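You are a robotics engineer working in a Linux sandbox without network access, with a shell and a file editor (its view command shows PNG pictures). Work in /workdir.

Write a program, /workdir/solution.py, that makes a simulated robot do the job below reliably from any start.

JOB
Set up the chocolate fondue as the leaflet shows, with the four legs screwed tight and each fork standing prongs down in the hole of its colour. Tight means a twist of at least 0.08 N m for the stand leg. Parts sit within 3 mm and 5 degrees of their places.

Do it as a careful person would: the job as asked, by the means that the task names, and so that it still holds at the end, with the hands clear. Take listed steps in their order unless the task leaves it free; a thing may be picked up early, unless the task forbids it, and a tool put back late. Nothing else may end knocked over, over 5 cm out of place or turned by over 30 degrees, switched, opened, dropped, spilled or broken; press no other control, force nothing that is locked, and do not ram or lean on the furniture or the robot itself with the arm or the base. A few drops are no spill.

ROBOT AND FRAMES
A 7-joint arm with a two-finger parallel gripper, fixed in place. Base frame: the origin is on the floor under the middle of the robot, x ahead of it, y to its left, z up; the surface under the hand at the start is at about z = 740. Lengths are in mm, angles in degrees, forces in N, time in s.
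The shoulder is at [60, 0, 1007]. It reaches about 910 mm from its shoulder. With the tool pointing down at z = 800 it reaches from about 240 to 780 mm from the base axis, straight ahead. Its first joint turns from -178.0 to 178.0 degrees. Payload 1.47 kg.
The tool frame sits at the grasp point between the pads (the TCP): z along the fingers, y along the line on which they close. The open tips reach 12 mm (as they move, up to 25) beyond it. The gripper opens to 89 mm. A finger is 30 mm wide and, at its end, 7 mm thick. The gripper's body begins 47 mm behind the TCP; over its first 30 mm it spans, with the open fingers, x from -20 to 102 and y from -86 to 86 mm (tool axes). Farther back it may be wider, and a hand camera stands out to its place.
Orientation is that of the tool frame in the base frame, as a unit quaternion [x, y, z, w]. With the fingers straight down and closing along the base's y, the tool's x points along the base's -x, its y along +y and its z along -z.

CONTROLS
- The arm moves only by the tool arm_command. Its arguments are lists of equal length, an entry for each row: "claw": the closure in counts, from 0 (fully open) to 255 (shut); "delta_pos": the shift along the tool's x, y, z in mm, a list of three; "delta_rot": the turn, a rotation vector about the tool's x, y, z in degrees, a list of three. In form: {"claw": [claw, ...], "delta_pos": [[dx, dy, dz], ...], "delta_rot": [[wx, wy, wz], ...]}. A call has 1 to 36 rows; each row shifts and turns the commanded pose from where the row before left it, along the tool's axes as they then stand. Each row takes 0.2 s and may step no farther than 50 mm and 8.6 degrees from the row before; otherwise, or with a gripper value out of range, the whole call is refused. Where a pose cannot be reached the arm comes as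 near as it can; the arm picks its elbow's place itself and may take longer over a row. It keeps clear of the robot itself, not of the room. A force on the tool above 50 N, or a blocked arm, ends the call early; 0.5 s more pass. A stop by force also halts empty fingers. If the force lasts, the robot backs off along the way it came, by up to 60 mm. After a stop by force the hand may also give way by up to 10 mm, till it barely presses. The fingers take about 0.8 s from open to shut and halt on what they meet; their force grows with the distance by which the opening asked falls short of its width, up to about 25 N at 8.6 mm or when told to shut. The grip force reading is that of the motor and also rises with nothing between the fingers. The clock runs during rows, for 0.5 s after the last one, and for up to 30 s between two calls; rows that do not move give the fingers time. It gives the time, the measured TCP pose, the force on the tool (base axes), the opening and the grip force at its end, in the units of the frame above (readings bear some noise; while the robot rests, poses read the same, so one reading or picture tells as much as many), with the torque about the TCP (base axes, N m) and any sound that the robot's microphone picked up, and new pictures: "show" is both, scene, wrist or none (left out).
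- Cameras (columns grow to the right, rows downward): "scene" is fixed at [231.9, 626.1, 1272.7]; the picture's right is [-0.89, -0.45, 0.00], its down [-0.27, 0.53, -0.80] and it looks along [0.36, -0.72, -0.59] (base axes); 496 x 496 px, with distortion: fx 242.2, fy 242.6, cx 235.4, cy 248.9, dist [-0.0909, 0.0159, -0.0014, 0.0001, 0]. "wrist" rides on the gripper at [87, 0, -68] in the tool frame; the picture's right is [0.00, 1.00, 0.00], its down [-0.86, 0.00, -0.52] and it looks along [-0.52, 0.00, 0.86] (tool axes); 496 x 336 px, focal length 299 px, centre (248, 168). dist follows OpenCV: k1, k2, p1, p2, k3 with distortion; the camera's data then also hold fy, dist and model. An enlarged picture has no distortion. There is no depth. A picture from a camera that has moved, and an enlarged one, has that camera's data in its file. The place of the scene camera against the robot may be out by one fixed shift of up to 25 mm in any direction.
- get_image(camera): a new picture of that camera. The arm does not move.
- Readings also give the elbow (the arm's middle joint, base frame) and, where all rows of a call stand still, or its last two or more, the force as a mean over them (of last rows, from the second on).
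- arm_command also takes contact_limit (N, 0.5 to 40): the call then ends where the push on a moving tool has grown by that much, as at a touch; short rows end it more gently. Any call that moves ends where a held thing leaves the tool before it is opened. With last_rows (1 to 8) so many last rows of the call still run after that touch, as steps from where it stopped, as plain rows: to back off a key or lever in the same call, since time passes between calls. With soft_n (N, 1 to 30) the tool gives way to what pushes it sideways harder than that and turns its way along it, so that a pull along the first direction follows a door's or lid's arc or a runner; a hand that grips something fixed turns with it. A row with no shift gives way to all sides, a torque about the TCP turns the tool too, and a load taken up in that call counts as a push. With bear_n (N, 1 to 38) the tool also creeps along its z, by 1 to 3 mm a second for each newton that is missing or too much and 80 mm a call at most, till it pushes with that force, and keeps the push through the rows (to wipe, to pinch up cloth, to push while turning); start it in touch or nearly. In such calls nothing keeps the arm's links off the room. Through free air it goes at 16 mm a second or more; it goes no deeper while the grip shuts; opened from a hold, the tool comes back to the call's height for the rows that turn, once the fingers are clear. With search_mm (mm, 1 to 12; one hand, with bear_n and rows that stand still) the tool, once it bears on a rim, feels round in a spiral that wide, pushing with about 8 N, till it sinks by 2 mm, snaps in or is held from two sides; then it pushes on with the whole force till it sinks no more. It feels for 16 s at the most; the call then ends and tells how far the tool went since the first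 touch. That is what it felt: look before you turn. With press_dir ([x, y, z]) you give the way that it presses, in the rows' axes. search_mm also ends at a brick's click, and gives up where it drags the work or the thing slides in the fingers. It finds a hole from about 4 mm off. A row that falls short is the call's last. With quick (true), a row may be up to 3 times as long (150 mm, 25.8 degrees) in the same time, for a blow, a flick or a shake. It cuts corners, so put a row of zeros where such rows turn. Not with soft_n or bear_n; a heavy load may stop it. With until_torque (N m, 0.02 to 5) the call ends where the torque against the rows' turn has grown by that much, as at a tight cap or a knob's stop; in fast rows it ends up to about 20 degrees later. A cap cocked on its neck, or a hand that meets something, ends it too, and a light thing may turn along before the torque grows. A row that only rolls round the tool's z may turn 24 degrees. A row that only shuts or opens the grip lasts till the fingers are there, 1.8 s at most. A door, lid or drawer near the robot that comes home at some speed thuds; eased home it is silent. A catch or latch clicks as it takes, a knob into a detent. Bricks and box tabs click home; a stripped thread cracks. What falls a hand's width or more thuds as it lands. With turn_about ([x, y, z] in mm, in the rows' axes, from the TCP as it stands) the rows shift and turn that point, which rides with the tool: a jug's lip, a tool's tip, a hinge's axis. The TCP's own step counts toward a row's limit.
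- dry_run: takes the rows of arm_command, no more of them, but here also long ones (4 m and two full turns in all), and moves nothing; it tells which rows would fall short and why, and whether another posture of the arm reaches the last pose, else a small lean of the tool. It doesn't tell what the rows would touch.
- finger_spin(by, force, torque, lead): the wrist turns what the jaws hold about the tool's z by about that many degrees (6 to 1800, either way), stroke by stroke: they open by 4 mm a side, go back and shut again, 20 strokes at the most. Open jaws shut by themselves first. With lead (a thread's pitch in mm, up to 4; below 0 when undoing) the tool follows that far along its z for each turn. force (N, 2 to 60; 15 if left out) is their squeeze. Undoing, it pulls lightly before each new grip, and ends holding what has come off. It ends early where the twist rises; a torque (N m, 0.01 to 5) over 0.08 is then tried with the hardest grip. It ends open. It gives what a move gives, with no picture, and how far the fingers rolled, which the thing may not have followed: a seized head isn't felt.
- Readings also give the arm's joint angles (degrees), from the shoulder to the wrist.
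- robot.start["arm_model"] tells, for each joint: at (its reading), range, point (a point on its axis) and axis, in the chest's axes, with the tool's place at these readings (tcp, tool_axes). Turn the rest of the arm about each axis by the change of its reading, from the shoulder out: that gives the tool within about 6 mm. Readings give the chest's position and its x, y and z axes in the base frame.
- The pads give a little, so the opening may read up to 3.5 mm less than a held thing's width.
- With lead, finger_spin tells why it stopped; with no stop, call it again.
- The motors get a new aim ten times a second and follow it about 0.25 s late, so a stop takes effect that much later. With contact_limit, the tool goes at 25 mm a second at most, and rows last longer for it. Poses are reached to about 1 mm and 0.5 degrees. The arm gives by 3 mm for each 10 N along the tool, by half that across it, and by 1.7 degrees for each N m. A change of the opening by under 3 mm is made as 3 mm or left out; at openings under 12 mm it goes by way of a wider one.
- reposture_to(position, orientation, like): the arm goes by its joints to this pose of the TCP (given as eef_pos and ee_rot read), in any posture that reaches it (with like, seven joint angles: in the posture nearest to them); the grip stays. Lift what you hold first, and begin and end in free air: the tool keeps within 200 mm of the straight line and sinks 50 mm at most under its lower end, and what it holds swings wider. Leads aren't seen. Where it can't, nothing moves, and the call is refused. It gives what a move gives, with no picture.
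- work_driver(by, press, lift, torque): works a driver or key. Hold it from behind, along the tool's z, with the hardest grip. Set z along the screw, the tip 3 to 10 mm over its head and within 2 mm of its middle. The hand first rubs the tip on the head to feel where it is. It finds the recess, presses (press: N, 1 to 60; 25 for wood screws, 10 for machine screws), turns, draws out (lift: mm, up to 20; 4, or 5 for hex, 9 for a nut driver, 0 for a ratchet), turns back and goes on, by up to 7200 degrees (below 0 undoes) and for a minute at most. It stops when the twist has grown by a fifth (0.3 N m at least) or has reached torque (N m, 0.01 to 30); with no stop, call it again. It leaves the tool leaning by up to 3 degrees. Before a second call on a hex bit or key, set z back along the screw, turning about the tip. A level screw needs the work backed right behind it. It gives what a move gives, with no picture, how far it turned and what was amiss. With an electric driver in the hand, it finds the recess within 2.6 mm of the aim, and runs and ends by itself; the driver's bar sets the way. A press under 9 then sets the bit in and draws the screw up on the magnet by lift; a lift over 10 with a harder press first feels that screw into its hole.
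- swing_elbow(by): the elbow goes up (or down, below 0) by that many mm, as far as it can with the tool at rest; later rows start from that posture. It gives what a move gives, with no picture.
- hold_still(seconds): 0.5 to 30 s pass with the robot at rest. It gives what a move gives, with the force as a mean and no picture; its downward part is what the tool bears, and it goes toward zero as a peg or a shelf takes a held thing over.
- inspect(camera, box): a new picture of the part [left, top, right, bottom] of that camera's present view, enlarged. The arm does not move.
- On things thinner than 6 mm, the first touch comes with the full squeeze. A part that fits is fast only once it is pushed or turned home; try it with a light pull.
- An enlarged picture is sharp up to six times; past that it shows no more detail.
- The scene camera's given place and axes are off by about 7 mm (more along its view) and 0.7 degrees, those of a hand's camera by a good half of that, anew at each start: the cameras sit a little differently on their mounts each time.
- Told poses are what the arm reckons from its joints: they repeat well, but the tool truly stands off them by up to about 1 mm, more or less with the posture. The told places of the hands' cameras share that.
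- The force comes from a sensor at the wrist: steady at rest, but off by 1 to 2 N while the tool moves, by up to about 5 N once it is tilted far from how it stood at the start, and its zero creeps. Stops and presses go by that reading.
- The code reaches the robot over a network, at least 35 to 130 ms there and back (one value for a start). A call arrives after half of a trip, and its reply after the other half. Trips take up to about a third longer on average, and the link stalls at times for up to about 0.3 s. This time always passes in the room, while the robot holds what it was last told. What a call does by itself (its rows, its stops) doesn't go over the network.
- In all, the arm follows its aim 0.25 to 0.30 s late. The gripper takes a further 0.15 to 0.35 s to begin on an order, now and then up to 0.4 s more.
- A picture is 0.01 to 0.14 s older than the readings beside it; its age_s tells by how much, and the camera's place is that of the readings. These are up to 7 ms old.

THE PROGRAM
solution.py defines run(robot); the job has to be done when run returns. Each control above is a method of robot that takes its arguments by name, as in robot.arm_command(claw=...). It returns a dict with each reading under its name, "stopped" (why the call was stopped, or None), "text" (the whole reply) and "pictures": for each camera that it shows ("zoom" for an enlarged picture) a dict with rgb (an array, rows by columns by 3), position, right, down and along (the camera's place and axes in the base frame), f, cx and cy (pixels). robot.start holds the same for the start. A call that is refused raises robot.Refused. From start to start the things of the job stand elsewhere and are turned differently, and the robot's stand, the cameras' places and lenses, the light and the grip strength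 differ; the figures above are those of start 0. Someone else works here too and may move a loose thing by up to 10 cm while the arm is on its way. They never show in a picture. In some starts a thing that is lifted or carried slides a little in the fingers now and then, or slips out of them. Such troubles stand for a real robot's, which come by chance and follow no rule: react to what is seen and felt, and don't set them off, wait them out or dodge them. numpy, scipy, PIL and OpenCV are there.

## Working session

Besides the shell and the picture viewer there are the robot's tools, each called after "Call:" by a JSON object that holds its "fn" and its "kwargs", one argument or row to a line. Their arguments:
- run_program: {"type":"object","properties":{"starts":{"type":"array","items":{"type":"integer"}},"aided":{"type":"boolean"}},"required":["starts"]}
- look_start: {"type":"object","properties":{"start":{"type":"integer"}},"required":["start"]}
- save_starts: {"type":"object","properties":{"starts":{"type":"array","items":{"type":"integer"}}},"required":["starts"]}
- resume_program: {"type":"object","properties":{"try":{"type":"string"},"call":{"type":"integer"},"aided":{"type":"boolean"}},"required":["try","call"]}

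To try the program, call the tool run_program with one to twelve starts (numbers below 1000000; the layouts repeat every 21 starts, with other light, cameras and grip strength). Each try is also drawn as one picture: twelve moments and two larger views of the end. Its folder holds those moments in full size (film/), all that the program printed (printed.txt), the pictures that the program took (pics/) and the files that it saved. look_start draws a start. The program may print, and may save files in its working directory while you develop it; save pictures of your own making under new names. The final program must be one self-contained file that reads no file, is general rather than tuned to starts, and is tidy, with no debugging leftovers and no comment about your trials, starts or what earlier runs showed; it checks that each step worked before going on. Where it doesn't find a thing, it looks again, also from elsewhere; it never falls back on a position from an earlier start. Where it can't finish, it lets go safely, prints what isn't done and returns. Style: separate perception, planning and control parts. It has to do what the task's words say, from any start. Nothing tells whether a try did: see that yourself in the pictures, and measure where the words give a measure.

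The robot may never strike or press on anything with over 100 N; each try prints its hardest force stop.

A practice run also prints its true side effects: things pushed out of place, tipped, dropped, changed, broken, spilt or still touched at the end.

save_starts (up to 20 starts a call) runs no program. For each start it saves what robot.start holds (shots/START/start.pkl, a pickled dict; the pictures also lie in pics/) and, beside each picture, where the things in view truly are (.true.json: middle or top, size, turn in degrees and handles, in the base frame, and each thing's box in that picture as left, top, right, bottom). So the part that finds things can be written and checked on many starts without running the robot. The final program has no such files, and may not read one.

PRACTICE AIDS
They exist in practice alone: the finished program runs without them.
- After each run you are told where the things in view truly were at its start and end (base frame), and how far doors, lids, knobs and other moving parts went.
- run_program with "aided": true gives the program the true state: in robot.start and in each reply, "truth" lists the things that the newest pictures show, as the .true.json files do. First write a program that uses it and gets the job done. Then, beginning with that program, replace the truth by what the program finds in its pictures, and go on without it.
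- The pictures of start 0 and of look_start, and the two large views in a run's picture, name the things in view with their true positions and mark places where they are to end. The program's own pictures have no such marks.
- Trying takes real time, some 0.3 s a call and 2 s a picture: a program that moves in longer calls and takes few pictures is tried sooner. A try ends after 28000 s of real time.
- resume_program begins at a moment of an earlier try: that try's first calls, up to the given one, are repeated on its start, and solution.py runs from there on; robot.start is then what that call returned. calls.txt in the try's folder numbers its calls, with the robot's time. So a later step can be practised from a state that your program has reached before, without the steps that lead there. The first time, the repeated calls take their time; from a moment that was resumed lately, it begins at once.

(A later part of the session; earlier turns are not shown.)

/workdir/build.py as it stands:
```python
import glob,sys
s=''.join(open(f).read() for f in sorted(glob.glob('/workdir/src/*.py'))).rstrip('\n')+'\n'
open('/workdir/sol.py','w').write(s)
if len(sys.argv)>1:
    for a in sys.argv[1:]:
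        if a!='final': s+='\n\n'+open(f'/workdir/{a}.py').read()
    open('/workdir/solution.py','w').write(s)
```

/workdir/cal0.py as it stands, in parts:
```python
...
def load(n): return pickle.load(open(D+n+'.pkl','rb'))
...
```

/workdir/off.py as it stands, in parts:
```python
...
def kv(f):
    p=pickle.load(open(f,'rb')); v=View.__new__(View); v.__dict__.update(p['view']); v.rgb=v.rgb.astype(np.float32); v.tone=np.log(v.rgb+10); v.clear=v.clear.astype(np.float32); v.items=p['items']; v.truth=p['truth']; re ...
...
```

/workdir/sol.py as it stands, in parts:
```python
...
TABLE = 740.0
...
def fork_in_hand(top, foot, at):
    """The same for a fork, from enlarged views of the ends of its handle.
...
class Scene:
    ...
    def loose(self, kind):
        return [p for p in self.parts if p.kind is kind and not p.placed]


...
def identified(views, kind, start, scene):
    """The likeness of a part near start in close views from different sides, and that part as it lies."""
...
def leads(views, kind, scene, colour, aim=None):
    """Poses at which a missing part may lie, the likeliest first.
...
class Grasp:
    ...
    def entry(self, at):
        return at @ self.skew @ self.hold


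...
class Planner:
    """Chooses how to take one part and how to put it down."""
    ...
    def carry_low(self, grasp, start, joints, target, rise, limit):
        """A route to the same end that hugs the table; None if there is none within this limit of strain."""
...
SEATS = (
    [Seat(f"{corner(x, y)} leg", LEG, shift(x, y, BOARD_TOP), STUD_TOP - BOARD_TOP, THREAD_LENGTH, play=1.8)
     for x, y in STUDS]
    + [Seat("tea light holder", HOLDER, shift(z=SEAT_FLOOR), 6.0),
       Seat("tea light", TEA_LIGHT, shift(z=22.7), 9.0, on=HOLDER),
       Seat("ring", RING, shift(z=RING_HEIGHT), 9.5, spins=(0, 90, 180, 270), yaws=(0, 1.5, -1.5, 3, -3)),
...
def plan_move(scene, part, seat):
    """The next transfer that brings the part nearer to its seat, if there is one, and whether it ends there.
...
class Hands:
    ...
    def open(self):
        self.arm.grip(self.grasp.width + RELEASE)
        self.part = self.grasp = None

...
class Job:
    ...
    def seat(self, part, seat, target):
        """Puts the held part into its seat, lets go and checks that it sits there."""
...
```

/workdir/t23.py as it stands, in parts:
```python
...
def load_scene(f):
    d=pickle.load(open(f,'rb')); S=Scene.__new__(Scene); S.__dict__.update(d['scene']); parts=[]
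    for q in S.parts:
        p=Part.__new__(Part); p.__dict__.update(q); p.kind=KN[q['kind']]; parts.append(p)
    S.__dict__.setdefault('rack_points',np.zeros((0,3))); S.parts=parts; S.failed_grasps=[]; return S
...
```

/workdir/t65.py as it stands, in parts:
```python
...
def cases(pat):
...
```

```bash
cd /workdir; head -3 src/25_board.py | cat -A | head -3; sed -i '1s/^/\n/' src/25_board.py; python3 build.py; python3 - <<'EOF'
import re
s=open('/workdir/sol.py').read()
print(len(re.findall(r'\n\n\n\n',s)), len(re.findall(r'[^\n]\n\n# =====',s)), len(s.split('\n')))
EOF
cat t23.py | head -30; cat t65.py | head -40; cat e6.py
```

```text
$
# ======================================================================================$
# Perception: the board, the camera's calibration and the furniture$
0 1 2926
from off import *
import sys
def load_scene(f):
    d=pickle.load(open(f,'rb')); S=Scene.__new__(Scene); S.__dict__.update(d['scene']); parts=[]
    for q in S.parts:
        p=Part.__new__(Part); p.__dict__.update(q); p.kind=KN[q['kind']]; parts.append(p)
    S.__dict__.setdefault('rack_points',np.zeros((0,3))); S.parts=parts; S.failed_grasps=[]; return S
if __name__=='__main__':
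  for f in sys.argv[1:]:
    S=load_scene(f)
    for p in S.parts:
        if p.kind in (FORK,LEG): print(p.kind.name,p.middle,'%.0f'%heading(p.at[:3,2]),p.colour,p.placed)
from t23 import *
import re
def cases(pat):
    out=[]
    for d in sorted(glob.glob(pat)):
        cur=None
        for l in open(d+'/log.txt'):
            w=l.split()
            if len(w)<3: continue
            if w[2]=='DROP':
                cur=dict(d=d,call=int(w[0]),kind=KN[l.split('DROP ')[1].split(' row')[0]],wide=None,state=None,found=None,exam=[]); out.append(cur)
                m=re.search(r"from \[([^\]]*)\].*array\(\[([^\]]*)\]\), 'tilt', (\d+)",l); f=np.array(re.search(r"from \[([^\]]*)\]",l).group(1).split(),float); cur['from']=f
                cur['true']=None if not m else np.array(m.group(2).split(','),float)+[f[0],f[1],TABLE]; cur['tilt']=int(m.group(3)) if m else None
            elif cur is None or cur['found']: continue
            elif w[2]=='STATE' and w[3]=='search' and cur['state'] is None: cur['state']='%s/s%s.state'%(d,w[0])
            elif w[2]=='searchviews' and cur['wide'] is None: cur['wide']=['%s/%s_wide.pkl'%(d,n) for n in re.findall(r'v\d+',l)]
            elif w[2]=='examined': cur['exam'].append(['%s/%s_exam.pkl'%(d,n) for n in re.findall(r'v\d+',l)])
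            elif w[2]=='FOUND': cur['found']=l
    return out
if __name__=='__main__':
  for c in cases('runs/02[34]_*'):
    if c['kind'] is FORK and c['found'] and 'NOTHING' in c['found']:
        print(c['d'],c['call'],c['true'],c['tilt'],c['wide'] and len(c['wide']),len(c['exam']))
        if not c['wide']: continue
        S=load_scene(c['state']); V=[kv(f) for f in c['wide']]; aim=np.r_[c['from'][:2],TABLE+30]
        h=np.argmin([np.linalg.norm(apply(S.board,[*x,0])[:2]-c['true'][:2]) for x in HOLES])
        for at in list(leads(V,FORK,S,S.hole_colours[h],aim))[:4]:
            print('   ',apply(at,FORK.middle)-c['true'],'%.0f'%angle_between(at[:3,2],Z), '%.2f'%identified(V,FORK,at,S)[0])
_run = run
def run(robot):
    global SPY
    SPY = Spy(robot)
    hook(Job, 'run', lambda r, j: log('END', {k: v for k, v in j.left.items() if v != 'not begun'}, len(j.left), 'cpu %d' % time.process_time()))
    try: _run(SPY)
    except Exception: log('CRASH', traceback.format_exc()[-900:])
```

```bash
cd /workdir; cat off.py | head -20; cat > t70.py <<'EOF'
from t65 import *
import hashlib
def H(*a): print(hashlib.md5(np.round(np.concatenate([np.ravel(np.asarray(x,float)) for x in a]),4).tobytes()).hexdigest()[:10], end=' ')
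run='runs/028_start163'
st=sorted(glob.glob(run+'/s*.state'),key=lambda f:int(f.split('/s')[-1][:-6]))
for i in (0,4,7,10,14):
    S=load_scene(st[i]); seat=SEATS[i]; part=S.loose(seat.kind)[0]
    plan,ends=plan_move(S,part,seat); H(plan.target,plan.grasp.hold,plan.cost)
    P=Planner(S,part); r=P.carry_low(plan.grasp,plan.grasp.entry(part.at),plan.posture,plan.target,seat.rise if ends else 15,1e9)
    H(r if r else 0)
print()
n=0
for c in cases('runs/02[34]_*'):
    if not c['wide'] or not c['state']: continue
    n+=1
    if n%9: continue
    S=load_scene(c['state']); V=[kv(f) for f in c['wide']]; aim=np.r_[c['from'][:2],TABLE+30]
    L=list(leads(V,c['kind'],S,None,aim))[:2]; print(c['kind'].name,end=' '); H(L if L else 0)
    if L: s,p=identified(V,c['kind'],L[0],S); H(s,p.at)
    print()
    if n>50: break
fs=sorted(glob.glob(run+'/*hfork.pkl'))[:4]
for a,b in zip(fs[::2],fs[1::2]):
    at=pickle.load(open(a,'rb'))['items'][0][1]; H(fork_in_hand(kv(a),kv(b),at))
print()
EOF
cp sol.py sol_new.py; mkdir -p /tmp/old && cp sol_before_tidy.py /tmp/old/sol.py && cp off.py t23.py t65.py t70.py /tmp/old/ && ln -sfn /workdir/runs /tmp/old/runs; (cd /tmp/old; timeout 550 python3 t70.py > /tmp/old.txt 2>&1 &) ; timeout 550 python3 t70.py > /tmp/new.txt 2>&1; sleep 5; cat /tmp/old.txt; echo; cat /tmp/new.txt
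```

```text
import pickle,glob,time,os
from sol import *
np.set_printoptions(precision=2,suppress=True,linewidth=170)
DS=[f'runs/008_start{i}' for i in range(10)]+[f'runs/009_start{i}' for i in range(10,20)]
def loadv(f,mount=None):
    p=pickle.load(open(f,'rb')); return View(p,mount,pose(p['tool'][1],p['tool'][0]),p['width'])
def truth(d): return pickle.load(open(d+'/truth.pkl','rb'))
def draw(view,items,gamma=0.7,sc=1):
    im=(255*(view.rgb/255)**gamma).astype(np.uint8)[:,:,::-1].copy()
    im[view.clear<.5]=(im[view.clear<.5]*[1,0.8,0.8]+[25,0,0]).clip(0,255)
    if sc!=1: im=cv2.resize(im,None,fx=sc,fy=sc,interpolation=cv2.INTER_CUBIC)
    for o,t in items:
        uv,n,s,seen=o.in_picture(t,view)
        for p in uv[seen]: cv2.circle(im,tuple(int(round(((x+.5)*sc-.5)*8)) for x in p),7,(0,255,0),-1,shift=3)
    return im
def tile(ims,cols,f='v/a.png'):
    h=max(i.shape[0] for i in ims);w=max(i.shape[1] for i in ims)
    M=np.zeros((-(-len(ims)//cols)*h,cols*w,3),np.uint8)
    for k,i in enumerate(ims): M[k//cols*h:k//cols*h+i.shape[0],k%cols*w:k%cols*w+i.shape[1]]=i
    cv2.imwrite(f,M)
0eee5b09d2 f11d74057c bd1af1aa0e 3f524415fc 2a4b6a09c8 e77d35c3c8 8cd669fb15 018589961b 1f0522b788 b09c5539fd 
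tea light holder 8c49eefcbc 59567ba935 
tea light holder c3866f1935 f54b0b947e 
fork 34e458f47a 839dc1542e 
lid c1f51ae62f 43b00e68e1 
59e04fb4fd 59e04fb4fd 

0eee5b09d2 f11d74057c bd1af1aa0e 3f524415fc 2a4b6a09c8 e77d35c3c8 8cd669fb15 018589961b 1f0522b788 b09c5539fd 
tea light holder 8c49eefcbc 59567ba935 
tea light holder c3866f1935 f54b0b947e 
fork 34e458f47a 839dc1542e 
lid c1f51ae62f 43b00e68e1 
59e04fb4fd 59e04fb4fd 
```

```bash
cd /workdir; python3 build.py final; cmp sol.py solution.py && grep -c "" solution.py; grep -n "open(\|truth\|pickle\|import os" solution.py; cp solution.py final_v1.py
```

```text
2925
1148:    def is_open(self, points, margin, racks=True):
1162:            supported = self.is_open(spots, 6, not part.in_rack).all()
1628:        is_open = (scene.is_open(spots, 0) & in_reach).reshape(self.SHAPE) & (top == TABLE)
1880:        if on_mat and scene.is_open(spot, 45) and all(np.linalg.norm(spot - other) > 70 for other in chosen):
1895:    return [at for at, room, both in zip(places, rooms, ends) if room > 15 and scene.is_open(both, 25).all()]
2654:    def open(self):
2659:        self.open()
2912:            self.hands.open()
```

Call:
{"fn": "run_program", "kwargs": {
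  "starts": [168,169,170,171,172,173,174,175,176,177,178,179],
  "aided": false
}}

```text
start 168: the program ran to its end; ended at 2473 s after 1356 calls; force stops 0; side effects: none; picture: runs/029_start168/film.png
truly, at the start (base frame, mm): fondue board middle [635.0, -20.0, 782.0], turned -90.0 degrees; tea light holder middle [471.0, 9.0, 748.0], turned 108.0 degrees; tea light middle [447.0, 95.0, 749.0], turned 156.0 degrees; pot ring middle [458.0, -300.0, 747.0], turned -59.0 degrees; fondue pot middle [665.0, -318.0, 771.0], turned 0.0 degrees; fondue pot lid middle [415.0, -127.0, 760.0], turned 171.0 degrees; dipping dish middle [371.0, 141.0, 756.0], turned 14.0 degrees; dipping dish middle [386.0, 432.0, 756.0], turned 86.0 degrees; dipping dish middle [492.0, 262.0, 756.0], turned -96.0 degrees; dipping dish middle [494.0, 344.0, 756.0], turned 156.0 degrees; fondue fork middle [656.0, 272.0, 764.0], turned -92.0 degrees; fondue fork middle [659.0, 386.0, 764.0], turned -92.0 degrees; fondue fork middle [653.0, 196.0, 764.0], turned -92.0 degrees; fondue fork middle [657.0, 310.0, 764.0], turned -92.0 degrees; fondue fork middle [654.0, 234.0, 764.0], turned -92.0 degrees; fondue fork middle [658.0, 348.0, 764.0], turned -92.0 degrees
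truly, at the end (base frame, mm): fondue board middle [633.0, -20.0, 782.0], turned -90.0 degrees; tea light holder middle [633.0, -20.0, 764.0], turned 112.0 degrees; tea light middle [634.0, -21.0, 772.0], turned 140.0 degrees; pot ring middle [634.0, -21.0, 839.0], turned 0.0 degrees; fondue pot middle [602.0, -20.0, 861.0], turned -92.0 degrees; fondue pot lid middle [635.0, -21.0, 906.0], turned -174.0 degrees; dipping dish middle [651.0, 106.0, 772.0], turned -5.0 degrees; dipping dish middle [581.0, 106.0, 772.0], turned 41.0 degrees; dipping dish middle [651.0, -147.0, 772.0], turned -140.0 degrees; dipping dish middle [581.0, -146.0, 772.0], turned 115.0 degrees; fondue fork middle [705.0, 130.0, 849.0], turned -126.0 degrees; fondue fork middle [707.0, 98.0, 849.0], turned -137.0 degrees; fondue fork middle [704.0, 65.0, 849.0], turned -136.0 degrees; fondue fork middle [704.0, -107.0, 849.0], turned -36.0 degrees; fondue fork middle [706.0, -138.0, 849.0], turned -20.0 degrees; fondue fork middle [708.0, -170.0, 849.0], turned -34.0 degrees

start 169: the program ran to its end; ended at 2266 s after 1190 calls; force stops 0; side effects: none; picture: runs/029_start169/film.png
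truly, at the start (base frame, mm): fondue board middle [538.0, 344.0, 782.0], turned -46.0 degrees; tea light holder middle [357.0, 166.0, 748.0], turned 67.0 degrees; tea light middle [270.0, 250.0, 749.0], turned 145.0 degrees; pot ring middle [591.0, -7.0, 747.0], turned 36.0 degrees; fondue pot middle [799.0, 185.0, 771.0], turned 140.0 degrees; fondue pot lid middle [477.0, 128.0, 760.0], turned -54.0 degrees; dipping dish middle [375.0, 274.0, 756.0], turned -170.0 degrees; dipping dish middle [312.0, 342.0, 756.0], turned 36.0 degrees; dipping dish middle [223.0, 470.0, 756.0], turned 80.0 degrees; dipping dish middle [102.0, 461.0, 756.0], turned 131.0 degrees; fondue fork middle [341.0, 555.0, 764.0], turned -43.0 degrees; fondue fork middle [257.0, 633.0, 764.0], turned -43.0 degrees; fondue fork middle [397.0, 504.0, 764.0], turned -43.0 degrees; fondue fork middle [313.0, 581.0, 764.0], turned -43.0 degrees; fondue fork middle [369.0, 530.0, 764.0], turned -43.0 degrees; fondue fork middle [285.0, 607.0, 764.0], turned -43.0 degrees
truly, at the end (base frame, mm): fondue board middle [536.0, 343.0, 782.0], turned -46.0 degrees; tea light holder middle [536.0, 343.0, 764.0], turned 82.0 degrees; pot ring middle [537.0, 344.0, 839.0], turned 44.0 degrees; fondue pot middle [515.0, 320.0, 861.0], turned -44.0 degrees; fondue pot lid middle [538.0, 343.0, 906.0], turned -40.0 degrees; dipping dish middle [461.0, 446.0, 772.0], turned -176.0 degrees; dipping dish middle [637.0, 265.0, 772.0], turned 7.0 degrees; dipping dish middle [587.0, 216.0, 772.0], turned 34.0 degrees; dipping dish middle [411.0, 397.0, 772.0], turned 85.0 degrees; fondue fork middle [480.0, 505.0, 849.0], turned -90.0 degrees; fondue fork middle [504.0, 478.0, 849.0], turned -93.0 degrees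; fondue fork middle [534.0, 455.0, 849.0], turned -75.0 degrees; fondue fork middle [647.0, 335.0, 849.0], turned 28.0 degrees; fondue fork middle [672.0, 310.0, 849.0], turned 26.0 degrees; fondue fork middle [696.0, 282.0, 849.0], turned 12.0 degrees; stand leg middle [537.0, 400.0, 802.0], turned 135.0 degrees

start 170: the program ran to its end; ended at 2193 s after 1194 calls; force stops 0; side effects: none; picture: runs/029_start170/film.png
truly, at the start (base frame, mm): fondue board middle [654.0, 31.0, 782.0], turned -91.0 degrees; tea light holder middle [379.0, 26.0, 748.0], turned 50.0 degrees; tea light middle [493.0, 223.0, 749.0], turned 105.0 degrees; pot ring middle [404.0, -263.0, 747.0], turned -110.0 degrees; fondue pot middle [691.0, -259.0, 771.0], turned 130.0 degrees; fondue pot lid middle [423.0, -98.0, 760.0], turned -174.0 degrees; dipping dish middle [360.0, 358.0, 756.0], turned 139.0 degrees; dipping dish middle [469.0, 42.0, 756.0], turned -47.0 degrees; dipping dish middle [455.0, 302.0, 756.0], turned 165.0 degrees; dipping dish middle [428.0, 515.0, 756.0], turned -96.0 degrees; fondue fork middle [637.0, 354.0, 764.0], turned -84.0 degrees; fondue fork middle [626.0, 468.0, 764.0], turned -84.0 degrees; fondue fork middle [645.0, 278.0, 764.0], turned -84.0 degrees; fondue fork middle [634.0, 392.0, 764.0], turned -84.0 degrees; fondue fork middle [641.0, 316.0, 764.0], turned -84.0 degrees; fondue fork middle [630.0, 430.0, 764.0], turned -84.0 degrees
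truly, at the end (base frame, mm): fondue board middle [653.0, 31.0, 782.0], turned -91.0 degrees; tea light holder middle [654.0, 31.0, 764.0], turned 50.0 degrees; tea light middle [654.0, 32.0, 772.0], turned 75.0 degrees; pot ring middle [653.0, 32.0, 839.0], turned -91.0 degrees; fondue pot middle [621.0, 32.0, 861.0], turned -90.0 degrees; fondue pot lid middle [653.0, 33.0, 906.0], turned -160.0 degrees; dipping dish middle [669.0, -95.0, 772.0], turned 77.0 degrees; dipping dish middle [672.0, 156.0, 772.0], turned -47.0 degrees; dipping dish middle [602.0, 159.0, 772.0], turned 134.0 degrees; dipping dish middle [598.0, -95.0, 772.0], turned -157.0 degrees; fondue fork middle [725.0, 184.0, 849.0], turned -138.0 degrees; fondue fork middle [726.0, 151.0, 849.0], turned -156.0 degrees; fondue fork middle [726.0, 117.0, 849.0], turned -135.0 degrees; fondue fork middle [724.0, -56.0, 849.0], turned -17.0 degrees; fondue fork middle [723.0, -91.0, 849.0], turned -19.0 degrees; fondue fork middle [724.0, -121.0, 849.0], turned -37.0 degrees

start 171: the program ran to its end; ended at 2205 s after 1187 calls; force stops 0; side effects: none; picture: runs/029_start171/film.png
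truly, at the start (base frame, mm): fondue board middle [633.0, 187.0, 782.0], turned -92.0 degrees; tea light holder middle [482.0, 188.0, 748.0], turned -167.0 degrees; tea light middle [375.0, 215.0, 749.0], turned -68.0 degrees; pot ring middle [407.0, -135.0, 747.0], turned 12.0 degrees; fondue pot middle [745.0, -117.0, 771.0], turned -65.0 degrees; fondue pot lid middle [443.0, 49.0, 760.0], turned -165.0 degrees; dipping dish middle [480.0, 310.0, 756.0], turned 143.0 degrees; dipping dish middle [383.0, 368.0, 756.0], turned 179.0 degrees; dipping dish middle [371.0, 485.0, 756.0], turned 168.0 degrees; dipping dish middle [693.0, 539.0, 756.0], turned 107.0 degrees; fondue fork middle [546.0, 499.0, 764.0], turned -79.0 degrees; fondue fork middle [524.0, 611.0, 764.0], turned -79.0 degrees; fondue fork middle [560.0, 425.0, 764.0], turned -79.0 degrees; fondue fork middle [538.0, 537.0, 764.0], turned -79.0 degrees; fondue fork middle [553.0, 462.0, 764.0], turned -79.0 degrees; fondue fork middle [531.0, 574.0, 764.0], turned -79.0 degrees
truly, at the end (base frame, mm): fondue board middle [631.0, 187.0, 782.0], turned -92.0 degrees; tea light holder middle [631.0, 186.0, 764.0], turned -169.0 degrees; tea light middle [630.0, 186.0, 772.0], turned -82.0 degrees; pot ring middle [630.0, 187.0, 839.0], turned 88.0 degrees; fondue pot middle [598.0, 188.0, 861.0], turned -92.0 degrees; fondue pot lid middle [631.0, 187.0, 906.0], turned -152.0 degrees; dipping dish middle [644.0, 60.0, 772.0], turned 110.0 degrees; dipping dish middle [652.0, 313.0, 772.0], turned 162.0 degrees; dipping dish middle [582.0, 315.0, 772.0], turned 136.0 degrees; dipping dish middle [574.0, 62.0, 772.0], turned 76.0 degrees; fondue fork middle [709.0, 337.0, 849.0], turned -123.0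 degrees; fondue fork middle [704.0, 304.0, 849.0], turned -129.0 degrees; fondue fork middle [709.0, 267.0, 849.0], turned -123.0 degrees; fondue fork middle [701.0, 97.0, 849.0], turned -5.0 degrees; fondue fork middle [700.0, 63.0, 849.0], turned -2.0 degrees; fondue fork middle [700.0, 36.0, 849.0], turned -22.0 degrees

start 172: the program ran to its end; ended at 2416 s after 1276 calls; force stops 0; side effects: none; picture: runs/029_start172/film.png
truly, at the start (base frame, mm): fondue board middle [498.0, 400.0, 782.0], turned -45.0 degrees; tea light holder middle [336.0, 182.0, 748.0], turned -144.0 degrees; tea light middle [306.0, 361.0, 749.0], turned -124.0 degrees; pot ring middle [593.0, 118.0, 747.0], turned -55.0 degrees; fondue pot middle [805.0, 249.0, 771.0], turned 78.0 degrees; fondue pot lid middle [467.0, 191.0, 760.0], turned -135.0 degrees; dipping dish middle [205.0, 384.0, 756.0], turned 120.0 degrees; dipping dish middle [365.0, 301.0, 756.0], turned 148.0 degrees; dipping dish middle [189.0, 482.0, 756.0], turned -51.0 degrees; dipping dish middle [75.0, 481.0, 756.0], turned 144.0 degrees; fondue fork middle [287.0, 627.0, 764.0], turned -49.0 degrees; fondue fork middle [212.0, 713.0, 764.0], turned -49.0 degrees; fondue fork middle [337.0, 569.0, 764.0], turned -49.0 degrees; fondue fork middle [262.0, 655.0, 764.0], turned -49.0 degrees; fondue fork middle [312.0, 598.0, 764.0], turned -49.0 degrees; fondue fork middle [237.0, 684.0, 764.0], turned -49.0 degrees
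truly, at the end (base frame, mm): fondue board middle [498.0, 399.0, 782.0], turned -45.0 degrees; tea light holder middle [499.0, 399.0, 764.0], turned -127.0 degrees; pot ring middle [498.0, 399.0, 839.0], turned -45.0 degrees; fondue pot middle [475.0, 377.0, 861.0], turned -47.0 degrees; fondue pot lid middle [500.0, 399.0, 906.0], turned -120.0 degrees; dipping dish middle [421.0, 500.0, 772.0], turned 107.0 degrees; dipping dish middle [600.0, 322.0, 772.0], turned 131.0 degrees; dipping dish middle [551.0, 272.0, 772.0], turned -95.0 degrees; dipping dish middle [371.0, 451.0, 772.0], turned 114.0 degrees; fondue fork middle [439.0, 557.0, 849.0], turned -80.0 degrees; fondue fork middle [469.0, 532.0, 849.0], turned -111.0 degrees; fondue fork middle [491.0, 506.0, 849.0], turned -77.0 degrees; fondue fork middle [610.0, 388.0, 849.0], turned 12.0 degrees; fondue fork middle [635.0, 364.0, 849.0], turned 28.0 degrees; fondue fork middle [658.0, 340.0, 849.0], turned 12.0 degrees; stand leg middle [498.0, 455.0, 802.0], turned 48.0 degrees

start 173: the program ran to its end; ended at 2700 s after 1476 calls; force stops 0; side effects: none; picture: runs/029_start173/film.png
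truly, at the start (base frame, mm): fondue board middle [417.0, 506.0, 782.0], turned -46.0 degrees; tea light holder middle [345.0, 386.0, 748.0], turned -45.0 degrees; tea light middle [66.0, 446.0, 749.0], turned 144.0 degrees; pot ring middle [425.0, 160.0, 747.0], turned 126.0 degrees; fondue pot middle [627.0, 317.0, 771.0], turned 36.0 degrees; fondue pot lid middle [294.0, 241.0, 760.0], turned 136.0 degrees; dipping dish middle [200.0, 382.0, 756.0], turned 77.0 degrees; dipping dish middle [-99.0, 637.0, 756.0], turned 6.0 degrees; dipping dish middle [97.0, 525.0, 756.0], turned -153.0 degrees; dipping dish middle [-1.0, 576.0, 756.0], turned 141.0 degrees; fondue fork middle [161.0, 666.0, 764.0], turned -50.0 degrees; fondue fork middle [87.0, 753.0, 764.0], turned -50.0 degrees; fondue fork middle [210.0, 608.0, 764.0], turned -50.0 degrees; fondue fork middle [136.0, 695.0, 764.0], turned -50.0 degrees; fondue fork middle [185.0, 637.0, 764.0], turned -50.0 degrees; fondue fork middle [112.0, 724.0, 764.0], turned -50.0 degrees
truly, at the end (base frame, mm): fondue board middle [416.0, 506.0, 782.0], turned -46.0 degrees; pot ring middle [416.0, 506.0, 839.0], turned 134.0 degrees; fondue pot middle [393.0, 485.0, 861.0], turned -47.0 degrees; fondue pot lid middle [417.0, 507.0, 906.0], turned 156.0 degrees; dipping dish middle [342.0, 609.0, 772.0], turned 77.0 degrees; dipping dish middle [465.0, 378.0, 772.0], turned -55.0 degrees; dipping dish middle [515.0, 427.0, 772.0], turned 163.0 degrees; dipping dish middle [290.0, 560.0, 772.0], turned 107.0 degrees; fondue fork middle [366.0, 667.0, 849.0], turned -73.0 degrees; fondue fork middle [384.0, 641.0, 849.0], turned -83.0 degrees; fondue fork middle [411.0, 617.0, 849.0], turned -77.0 degrees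; fondue fork middle [528.0, 493.0, 849.0], turned 27.0 degrees; fondue fork middle [553.0, 469.0, 849.0], turned 41.0 degrees; fondue fork middle [573.0, 450.0, 849.0], turned 8.0 degrees

start 174: the program ran to its end; ended at 3740 s after 2036 calls; force stops 0; side effects: fondue leg3 on the floor; picture: runs/029_start174/film.png
truly, at the start (base frame, mm): fondue board middle [463.0, 435.0, 782.0], turned -45.0 degrees; tea light holder middle [308.0, 395.0, 748.0], turned 54.0 degrees; tea light middle [154.0, 349.0, 749.0], turned 102.0 degrees; pot ring middle [530.0, 92.0, 747.0], turned 53.0 degrees; fondue pot middle [755.0, 317.0, 771.0], turned 15.0 degrees; fondue pot lid middle [385.0, 204.0, 760.0], turned -133.0 degrees; dipping dish middle [33.0, 495.0, 756.0], turned 77.0 degrees; dipping dish middle [175.0, 475.0, 756.0], turned -58.0 degrees; dipping dish middle [270.0, 303.0, 756.0], turned -178.0 degrees; dipping dish middle [-26.0, 582.0, 756.0], turned -93.0 degrees; fondue fork middle [214.0, 620.0, 764.0], turned -31.0 degrees; fondue fork middle [116.0, 679.0, 764.0], turned -31.0 degrees; fondue fork middle [279.0, 581.0, 764.0], turned -31.0 degrees; fondue fork middle [181.0, 640.0, 764.0], turned -31.0 degrees; fondue fork middle [246.0, 600.0, 764.0], turned -31.0 degrees; fondue fork middle [149.0, 659.0, 764.0], turned -31.0 degrees
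truly, at the end (base frame, mm): fondue board middle [462.0, 435.0, 782.0], turned -45.0 degrees; tea light holder middle [462.0, 435.0, 764.0], turned 39.0 degrees; tea light middle [462.0, 436.0, 772.0], turned 74.0 degrees; pot ring middle [530.0, 92.0, 747.0], turned 53.0 degrees; fondue pot middle [611.0, 172.0, 771.0], turned -3.0 degrees; fondue pot lid middle [385.0, 204.0, 760.0], turned -133.0 degrees; dipping dish middle [564.0, 358.0, 772.0], turned 17.0 degrees; dipping dish middle [385.0, 536.0, 772.0], turned -73.0 degrees; dipping dish middle [336.0, 487.0, 772.0], turned -123.0 degrees; fondue fork middle [409.0, 595.0, 849.0], turned -75.0 degrees; fondue fork middle [427.0, 569.0, 849.0], turned -93.0 degrees; fondue fork middle [452.0, 548.0, 849.0], turned -33.0 degrees; fondue fork middle [577.0, 429.0, 849.0], turned -62.0 degrees; fondue fork middle [597.0, 406.0, 849.0], turned 12.0 degrees; fondue fork middle [621.0, 382.0, 849.0], turned 11.0 degrees; stand leg middle [406.0, 434.0, 802.0], turned 16.0 degrees
Not done: the front right leg (no leg was found)
Not done: the ring (not begun)
Not done: the pot (not begun)
Not done: the lid (not begun)
Not done: the front right dish (there is no room to take it)

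start 175: the program ran to its end; ended at 2380 s after 1252 calls; force stops 0; side effects: none; picture: runs/029_start175/film.png
truly, at the start (base frame, mm): fondue board middle [648.0, 91.0, 782.0], turned -90.0 degrees; tea light holder middle [417.0, 129.0, 748.0], turned -67.0 degrees; tea light middle [510.0, 125.0, 749.0], turned -56.0 degrees; pot ring middle [477.0, -199.0, 747.0], turned 180.0 degrees; fondue pot middle [689.0, -206.0, 771.0], turned 156.0 degrees; fondue pot lid middle [441.0, -1.0, 760.0], turned 148.0 degrees; dipping dish middle [419.0, 420.0, 756.0], turned 19.0 degrees; dipping dish middle [509.0, 227.0, 756.0], turned -79.0 degrees; dipping dish middle [400.0, 225.0, 756.0], turned -109.0 degrees; dipping dish middle [497.0, 505.0, 756.0], turned 95.0 degrees; fondue fork middle [634.0, 400.0, 764.0], turned -90.0 degrees; fondue fork middle [633.0, 514.0, 764.0], turned -90.0 degrees; fondue fork middle [634.0, 324.0, 764.0], turned -90.0 degrees; fondue fork middle [633.0, 438.0, 764.0], turned -90.0 degrees; fondue fork middle [634.0, 362.0, 764.0], turned -90.0 degrees; fondue fork middle [633.0, 476.0, 764.0], turned -90.0 degrees
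truly, at the end (base frame, mm): fondue board middle [647.0, 91.0, 782.0], turned -90.0 degrees; tea light holder middle [647.0, 90.0, 764.0], turned -79.0 degrees; tea light middle [646.0, 90.0, 772.0], turned -82.0 degrees; pot ring middle [648.0, 91.0, 839.0], turned -180.0 degrees; fondue pot middle [614.0, 90.0, 861.0], turned -89.0 degrees; fondue pot lid middle [647.0, 90.0, 906.0], turned 164.0 degrees; dipping dish middle [595.0, 216.0, 772.0], turned -10.0 degrees; dipping dish middle [666.0, -36.0, 772.0], turned -111.0 degrees; dipping dish middle [665.0, 217.0, 772.0], turned -121.0 degrees; dipping dish middle [594.0, -36.0, 772.0], turned -9.0 degrees; fondue fork middle [718.0, 245.0, 849.0], turned -141.0 degrees; fondue fork middle [718.0, 212.0, 849.0], turned -153.0 degrees; fondue fork middle [717.0, 177.0, 849.0], turned -123.0 degrees; fondue fork middle [723.0, 10.0, 849.0], turned -35.0 degrees; fondue fork middle [722.0, -24.0, 849.0], turned -16.0 degrees; fondue fork middle [723.0, -58.0, 849.0], turned -35.0 degrees

start 176: the program ran to its end; ended at 2191 s after 1160 calls; force stops 0; side effects: none; picture: runs/029_start176/film.png
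truly, at the start (base frame, mm): fondue board middle [461.0, 453.0, 782.0], turned -47.0 degrees; tea light holder middle [370.0, 317.0, 748.0], turned 164.0 degrees; tea light middle [299.0, 356.0, 749.0], turned 26.0 degrees; pot ring middle [546.0, 139.0, 747.0], turned -37.0 degrees; fondue pot middle [674.0, 274.0, 771.0], turned 44.0 degrees; fondue pot lid middle [431.0, 226.0, 760.0], turned -135.0 degrees; dipping dish middle [251.0, 452.0, 756.0], turned -35.0 degrees; dipping dish middle [104.0, 610.0, 756.0], turned 115.0 degrees; dipping dish middle [162.0, 521.0, 756.0], turned -89.0 degrees; dipping dish middle [-4.0, 545.0, 756.0], turned -96.0 degrees; fondue fork middle [252.0, 666.0, 764.0], turned -46.0 degrees; fondue fork middle [174.0, 748.0, 764.0], turned -46.0 degrees; fondue fork middle [305.0, 611.0, 764.0], turned -46.0 degrees; fondue fork middle [226.0, 693.0, 764.0], turned -46.0 degrees; fondue fork middle [279.0, 638.0, 764.0], turned -46.0 degrees; fondue fork middle [200.0, 721.0, 764.0], turned -46.0 degrees
truly, at the end (base frame, mm): fondue board middle [461.0, 452.0, 782.0], turned -47.0 degrees; pot ring middle [461.0, 453.0, 839.0], turned -47.0 degrees; fondue pot middle [437.0, 430.0, 861.0], turned -48.0 degrees; fondue pot lid middle [462.0, 451.0, 906.0], turned -122.0 degrees; dipping dish middle [388.0, 557.0, 772.0], turned -36.0 degrees; dipping dish middle [508.0, 324.0, 772.0], turned 67.0 degrees; dipping dish middle [559.0, 372.0, 772.0], turned -137.0 degrees; dipping dish middle [336.0, 509.0, 772.0], turned -135.0 degrees; fondue fork middle [414.0, 614.0, 849.0], turned -81.0 degrees; fondue fork middle [437.0, 587.0, 849.0], turned -98.0 degrees; fondue fork middle [453.0, 563.0, 849.0], turned -81.0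 degrees; fondue fork middle [573.0, 437.0, 849.0], turned 24.0 degrees; fondue fork middle [593.0, 419.0, 849.0], turned 23.0 degrees; fondue fork middle [618.0, 390.0, 849.0], turned 4.0 degrees; stand leg middle [463.0, 509.0, 802.0], turned 60.0 degrees

start 177: the program ran to its end; ended at 2265 s after 1167 calls; force stops 0; side effects: none; picture: runs/029_start177/film.png
truly, at the start (base frame, mm): fondue board middle [467.0, 448.0, 782.0], turned -42.0 degrees; tea light holder middle [352.0, 310.0, 748.0], turned -124.0 degrees; tea light middle [344.0, 190.0, 749.0], turned -39.0 degrees; pot ring middle [515.0, 77.0, 747.0], turned 112.0 degrees; fondue pot middle [757.0, 313.0, 771.0], turned 23.0 degrees; fondue pot lid middle [437.0, 236.0, 760.0], turned -139.0 degrees; dipping dish middle [288.0, 375.0, 756.0], turned -152.0 degrees; dipping dish middle [212.0, 437.0, 756.0], turned -66.0 degrees; dipping dish middle [12.0, 539.0, 756.0], turned -146.0 degrees; dipping dish middle [87.0, 493.0, 756.0], turned 8.0 degrees; fondue fork middle [232.0, 648.0, 764.0], turned -42.0 degrees; fondue fork middle [148.0, 725.0, 764.0], turned -42.0 degrees; fondue fork middle [288.0, 597.0, 764.0], turned -42.0 degrees; fondue fork middle [204.0, 674.0, 764.0], turned -42.0 degrees; fondue fork middle [260.0, 623.0, 764.0], turned -42.0 degrees; fondue fork middle [176.0, 700.0, 764.0], turned -42.0 degrees
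truly, at the end (base frame, mm): fondue board middle [466.0, 446.0, 782.0], turned -42.0 degrees; tea light holder middle [465.0, 447.0, 764.0], turned -123.0 degrees; tea light middle [465.0, 448.0, 772.0], turned -20.0 degrees; pot ring middle [466.0, 446.0, 839.0], turned 138.0 degrees; fondue pot middle [446.0, 421.0, 861.0], turned -38.0 degrees; fondue pot lid middle [466.0, 446.0, 906.0], turned -121.0 degrees; dipping dish middle [384.0, 543.0, 772.0], turned -150.0 degrees; dipping dish middle [572.0, 376.0, 772.0], turned -107.0 degrees; dipping dish middle [526.0, 323.0, 772.0], turned 157.0 degrees; dipping dish middle [336.0, 489.0, 772.0], turned -19.0 degrees; fondue fork middle [404.0, 603.0, 849.0], turned -76.0 degrees; fondue fork middle [430.0, 579.0, 849.0], turned -93.0 degrees; fondue fork middle [448.0, 556.0, 849.0], turned -75.0 degrees; fondue fork middle [575.0, 448.0, 849.0], turned 31.0 degrees; fondue fork middle [599.0, 422.0, 849.0], turned 16.0 degrees; fondue fork middle [627.0, 400.0, 849.0], turned 16.0 degrees

start 178: the program ran to its end; ended at 2108 s after 1165 calls; force stops 0; side effects: none; picture: runs/029_start178/film.png
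truly, at the start (base frame, mm): fondue board middle [498.0, 400.0, 782.0], turned -45.0 degrees; tea light holder middle [359.0, 337.0, 748.0], turned -120.0 degrees; tea light middle [426.0, 283.0, 749.0], turned -50.0 degrees; pot ring middle [546.0, 28.0, 747.0], turned 142.0 degrees; fondue pot middle [781.0, 228.0, 771.0], turned 18.0 degrees; fondue pot lid middle [400.0, 139.0, 760.0], turned 178.0 degrees; dipping dish middle [272.0, 275.0, 756.0], turned 180.0 degrees; dipping dish middle [247.0, 427.0, 756.0], turned 7.0 degrees; dipping dish middle [117.0, 466.0, 756.0], turned 163.0 degrees; dipping dish middle [40.0, 559.0, 756.0], turned 167.0 degrees; fondue fork middle [258.0, 622.0, 764.0], turned -35.0 degrees; fondue fork middle [165.0, 688.0, 764.0], turned -35.0 degrees; fondue fork middle [320.0, 579.0, 764.0], turned -35.0 degrees; fondue fork middle [227.0, 644.0, 764.0], turned -35.0 degrees; fondue fork middle [289.0, 600.0, 764.0], turned -35.0 degrees; fondue fork middle [196.0, 666.0, 764.0], turned -35.0 degrees
truly, at the end (base frame, mm): fondue board middle [498.0, 398.0, 782.0], turned -45.0 degrees; tea light holder middle [498.0, 398.0, 764.0], turned -151.0 degrees; tea light middle [499.0, 399.0, 772.0], turned -50.0 degrees; pot ring middle [499.0, 398.0, 839.0], turned -135.0 degrees; fondue pot middle [478.0, 374.0, 861.0], turned -41.0 degrees; fondue pot lid middle [499.0, 399.0, 906.0], turned -167.0 degrees; dipping dish middle [420.0, 499.0, 772.0], turned 163.0 degrees; dipping dish middle [601.0, 321.0, 772.0], turned -25.0 degrees; dipping dish middle [371.0, 450.0, 772.0], turned 132.0 degrees; dipping dish middle [551.0, 272.0, 772.0], turned 107.0 degrees; fondue fork middle [444.0, 557.0, 849.0], turned -79.0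 degrees; fondue fork middle [469.0, 534.0, 849.0], turned -68.0 degrees; fondue fork middle [494.0, 508.0, 849.0], turned -96.0 degrees; fondue fork middle [611.0, 387.0, 849.0], turned 25.0 degrees; fondue fork middle [632.0, 369.0, 849.0], turned 25.0 degrees; fondue fork middle [658.0, 339.0, 849.0], turned 11.0 degrees

start 179: the program ran to its end; ended at 2065 s after 1107 calls; force stops 0; side effects: none; picture: runs/029_start179/film.png
truly, at the start (base frame, mm): fondue board middle [522.0, -388.0, 782.0], turned -138.0 degrees; tea light holder middle [371.0, -203.0, 748.0], turned 67.0 degrees; tea light middle [437.0, -259.0, 749.0], turned -129.0 degrees; pot ring middle [226.0, -509.0, 747.0], turned -46.0 degrees; fondue pot middle [340.0, -621.0, 771.0], turned -62.0 degrees; fondue pot lid middle [274.0, -279.0, 760.0], turned 139.0 degrees; dipping dish middle [437.0, -135.0, 756.0], turned 61.0 degrees; dipping dish middle [546.0, -116.0, 756.0], turned -94.0 degrees; dipping dish middle [641.0, -62.0, 756.0], turned -60.0 degrees; dipping dish middle [582.0, 9.0, 756.0], turned 117.0 degrees; fondue fork middle [739.0, -165.0, 764.0], turned -138.0 degrees; fondue fork middle [824.0, -89.0, 764.0], turned -138.0 degrees; fondue fork middle [683.0, -216.0, 764.0], turned -138.0 degrees; fondue fork middle [767.0, -140.0, 764.0], turned -138.0 degrees; fondue fork middle [711.0, -191.0, 764.0], turned -138.0 degrees; fondue fork middle [795.0, -114.0, 764.0], turned -138.0 degrees
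truly, at the end (base frame, mm): fondue board middle [521.0, -387.0, 782.0], turned -137.0 degrees; pot ring middle [520.0, -387.0, 839.0], turned -47.0 degrees; fondue pot middle [500.0, -362.0, 861.0], turned -139.0 degrees; fondue pot lid middle [522.0, -386.0, 906.0], turned 151.0 degrees; dipping dish middle [624.0, -315.0, 772.0], turned 41.0 degrees; dipping dish middle [440.0, -484.0, 772.0], turned -127.0 degrees; dipping dish middle [391.0, -434.0, 772.0], turned -108.0 degrees; dipping dish middle [578.0, -263.0, 772.0], turned 85.0 degrees; fondue fork middle [681.0, -335.0, 849.0], turned -169.0 degrees; fondue fork middle [657.0, -361.0, 849.0], turned 156.0 degrees; fondue fork middle [632.0, -384.0, 849.0], turned -169.0 degrees; fondue fork middle [512.0, -497.0, 849.0], turned -82.0 degrees; fondue fork middle [480.0, -522.0, 849.0], turned -61.0 degrees; fondue fork middle [461.0, -543.0, 849.0], turned -83.0 degrees; stand leg middle [464.0, -385.0, 802.0], turned 14.0 degrees; stand leg middle [518.0, -444.0, 802.0], turned 42.0 degrees
```

View /workdir/runs/029_start174/film.png

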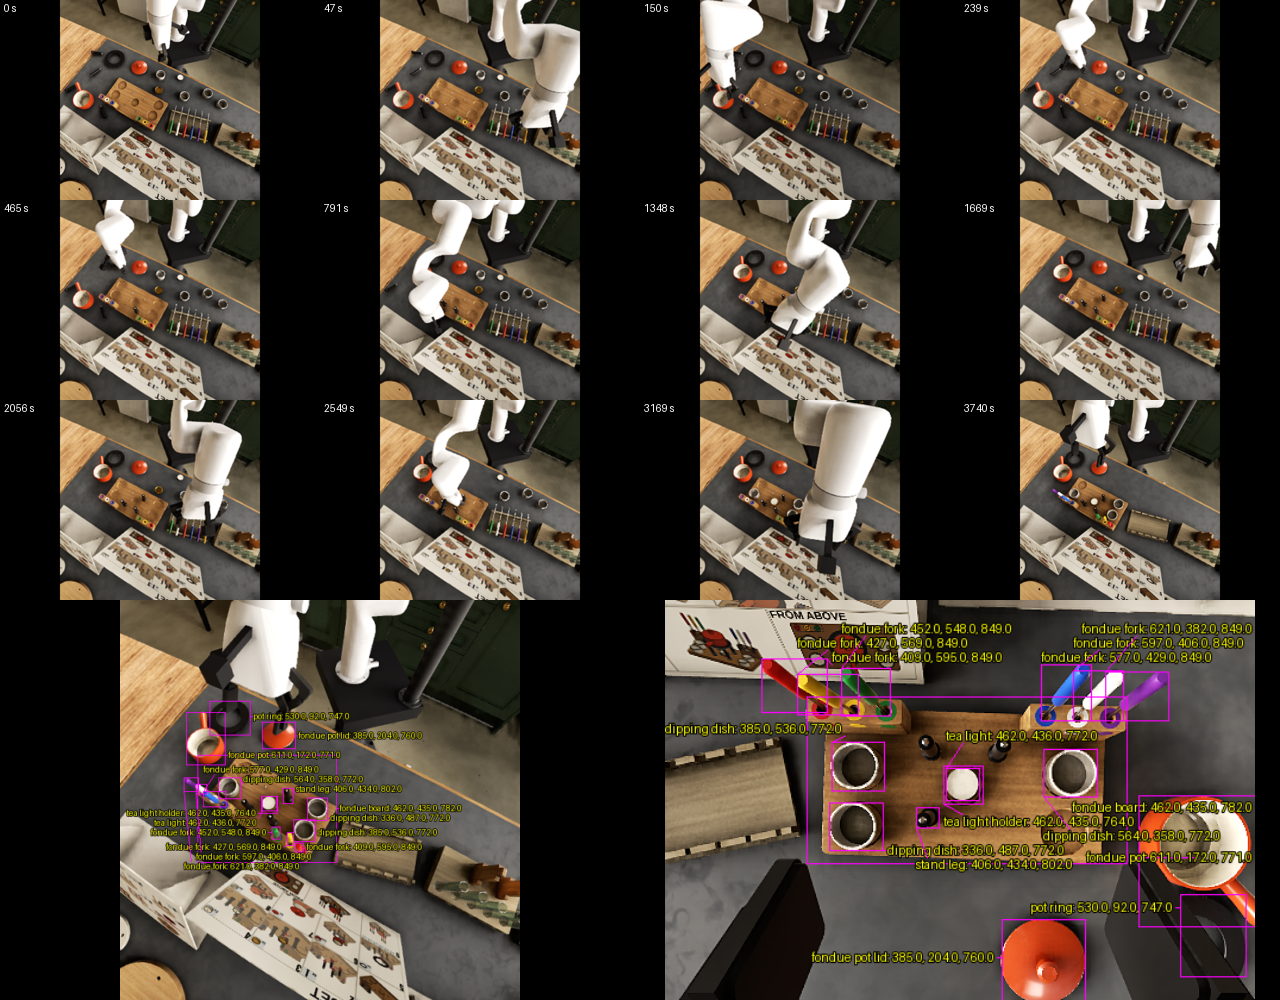

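```bash
cd /workdir; ls runs/029_start174 runs/029_start174/pics | head -30; ls runs/029_start174/pics | wc -l; grep -n "finger_spin\|reposture" runs/029_start174/calls.txt | head -40; cat runs/029_start174/pics/$(ls runs/029_start174/pics | grep json | sed -n 30p); nproc; uptime
```

```text
runs/029_start174:
calls.txt
film
film.png
pics
printed.txt
solution.py

runs/029_start174/pics:
000_scene.json
000_scene.png
000_wrist.json
000_wrist.png
004_wrist.json
004_wrist.png
008_wrist.json
008_wrist.png
012_wrist.json
012_wrist.png
016_wrist.json
016_wrist.png
017_zoom.json
017_zoom.png
018_zoom.json
018_zoom.png
022_wrist.json
022_wrist.png
023_zoom.json
023_zoom.png
024_zoom.json
1074
78:78 175.7 s reposture_to
113:113 228.2 s reposture_to
141:141 291.4 s finger_spin
146:146 357.4 s finger_spin
147:147 377.0 s finger_spin
163:163 401.2 s reposture_to
190:190 443.4 s reposture_to
221:221 509.3 s finger_spin
226:226 575.3 s finger_spin
229:229 596.9 s finger_spin
310:310 760.1 s reposture_to
359:359 839.2 s reposture_to
391:391 887.3 s reposture_to
422:422 944.2 s finger_spin
427:427 1024.8 s finger_spin
443:443 1052.8 s reposture_to
474:474 1106.6 s reposture_to
479:479 1139.7 s reposture_to
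490:490 1153.8 s reposture_to
507:507 1180.3 s reposture_to
518:518 1194.0 s reposture_to
568:568 1292.4 s reposture_to
588:588 1325.7 s reposture_to
623:623 1376.8 s reposture_to
646:646 1437.9 s reposture_to
660:660 1457.1 s reposture_to
686:686 1495.6 s reposture_to
724:724 1582.5 s reposture_to
741:741 1609.7 s reposture_to
764:764 1641.7 s reposture_to
814:814 1744.4 s reposture_to
831:831 1770.2 s reposture_to
893:893 1885.3 s reposture_to
904:904 1899.2 s reposture_to
918:918 1920.1 s reposture_to
968:968 2025.1 s reposture_to
982:982 2045.6 s reposture_to
996:996 2068.9 s reposture_to
1046:1046 2169.8 s reposture_to
1072:1072 2209.2 s reposture_to
{"position": [607.0, 93.0, 1147.8], "right": [0.1682, -0.9857, -0.0019], "down": [-0.9857, -0.1682, 0.0018], "along": [-0.0021, 0.0016, -1.0], "f": 1089.1, "cx": 404.8, "cy": 383.2, "age_s": 0.025}2
 01:30:35 up 18:15,  0 users,  load average: 0.24, 0.13, 0.26
```

```bash
cd /workdir; sed -n 425,530p runs/029_start174/calls.txt | awk '{printf "%s:%s:%s ", $1,$2,substr($4,1,4)}'; echo; cat sv.py; python3 - <<'EOF'
import glob,json,cv2,numpy as np
fs=[f for f in sorted(glob.glob('/workdir/runs/029_start174/pics/*.png'),key=lambda f:int(f.split('/')[-1].split('_')[0])) if 428<=int(f.split('/')[-1].split('_')[0])<=500]
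ims=[]
for f in fs[:20]:
    im=cv2.imread(f); im=cv2.resize(im,(380,258)); j=json.load(open(f[:-3]+'json'))
    cv2.putText(im,f.split('/')[-1][:-4]+' '+str(np.round(j['position']).astype(int)),(3,14),0,.45,(0,255,255),1); ims.append(im)
while len(ims)%4: ims.append(ims[0]*0)
cv2.imwrite('/workdir/v/a.png',np.vstack([np.hstack(ims[i:i+4]) for i in range(0,len(ims),4)]))
EOF
```

```text
425:947.1:arm_ 426:948.0:arm_ 427:1024.8:fing 428:1025.6:arm_ 429:1027.4:arm_ 430:1028.4:hold 431:1028.5:insp 432:1033.7:arm_ 433:1035.7:arm_ 434:1036.7:hold 435:1036.8:get_ 436:1037.0:insp 437:1040.8:arm_ 438:1041.9:hold 439:1041.9:get_ 440:1042.0:insp 441:1047.5:arm_ 442:1050.5:arm_ 443:1052.8:repo 444:1057.4:arm_ 445:1058.4:hold 446:1058.5:insp 447:1060.2:arm_ 448:1061.2:arm_ 449:1064.6:arm_ 450:1065.5:arm_ 451:1066.5:arm_ 452:1067.5:arm_ 453:1068.4:arm_ 454:1069.6:arm_ 455:1070.7:hold 456:1070.7:insp 457:1077.2:arm_ 458:1078.5:arm_ 459:1082.4:arm_ 460:1086.3:arm_ 461:1087.8:arm_ 462:1088.9:hold 463:1088.9:get_ 464:1092.1:arm_ 465:1093.2:hold 466:1093.2:get_ 467:1095.2:arm_ 468:1096.3:hold 469:1096.3:get_ 470:1099.1:arm_ 471:1100.2:hold 472:1100.2:get_ 473:1102.7:arm_ 474:1106.6:repo 475:1110.2:arm_ 476:1111.3:hold 477:1111.3:get_ 478:1136.0:arm_ 479:1139.7:repo 480:1141.6:arm_ 481:1142.7:hold 482:1142.7:insp 483:1144.7:arm_ 484:1145.9:hold 485:1145.9:insp 486:1148.5:arm_ 487:1149.6:hold 488:1149.6:insp 489:1152.1:arm_ 490:1153.8:repo 491:1155.8:arm_ 492:1156.8:hold 493:1156.9:insp 494:1163.3:arm_ 495:1164.3:hold 496:1164.3:insp 497:1166.3:arm_ 498:1167.4:hold 499:1167.4:insp 500:1170.0:arm_ 501:1171.1:hold 502:1171.1:insp 503:1173.3:arm_ 504:1174.4:hold 505:1174.4:insp 506:1178.3:arm_ 507:1180.3:repo 508:1182.3:arm_ 509:1183.4:hold 510:1183.4:insp 511:1185.4:arm_ 512:1186.5:hold 513:1186.5:insp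 514:1189.1:arm_ 515:1190.2:hold 516:1190.2:insp 517:1192.4:arm_ 518:1194.0:repo 519:1196.2:arm_ 520:1197.3:hold 521:1197.3:insp 522:1201.7:arm_ 523:1202.8:hold 524:1202.8:insp 525:1204.8:arm_ 526:1205.9:hold 527:1205.9:insp 528:1208.5:arm_ 529:1209.6:hold 530:1209.6:insp 
from off import *
import sys
cols,sc=int(sys.argv[1]),float(sys.argv[2]); ims=[]
for f in sys.argv[3:]:
    v=kv(f); im=draw(v,[] if os.environ.get('RAW') else [(outline_of(n,t),t) for n,t in v.items],sc=sc); cv2.putText(im,os.path.basename(f)[1:-4],(2,12),0,.45,(0,255,255)); ims.append(im)
tile(ims,cols)
```

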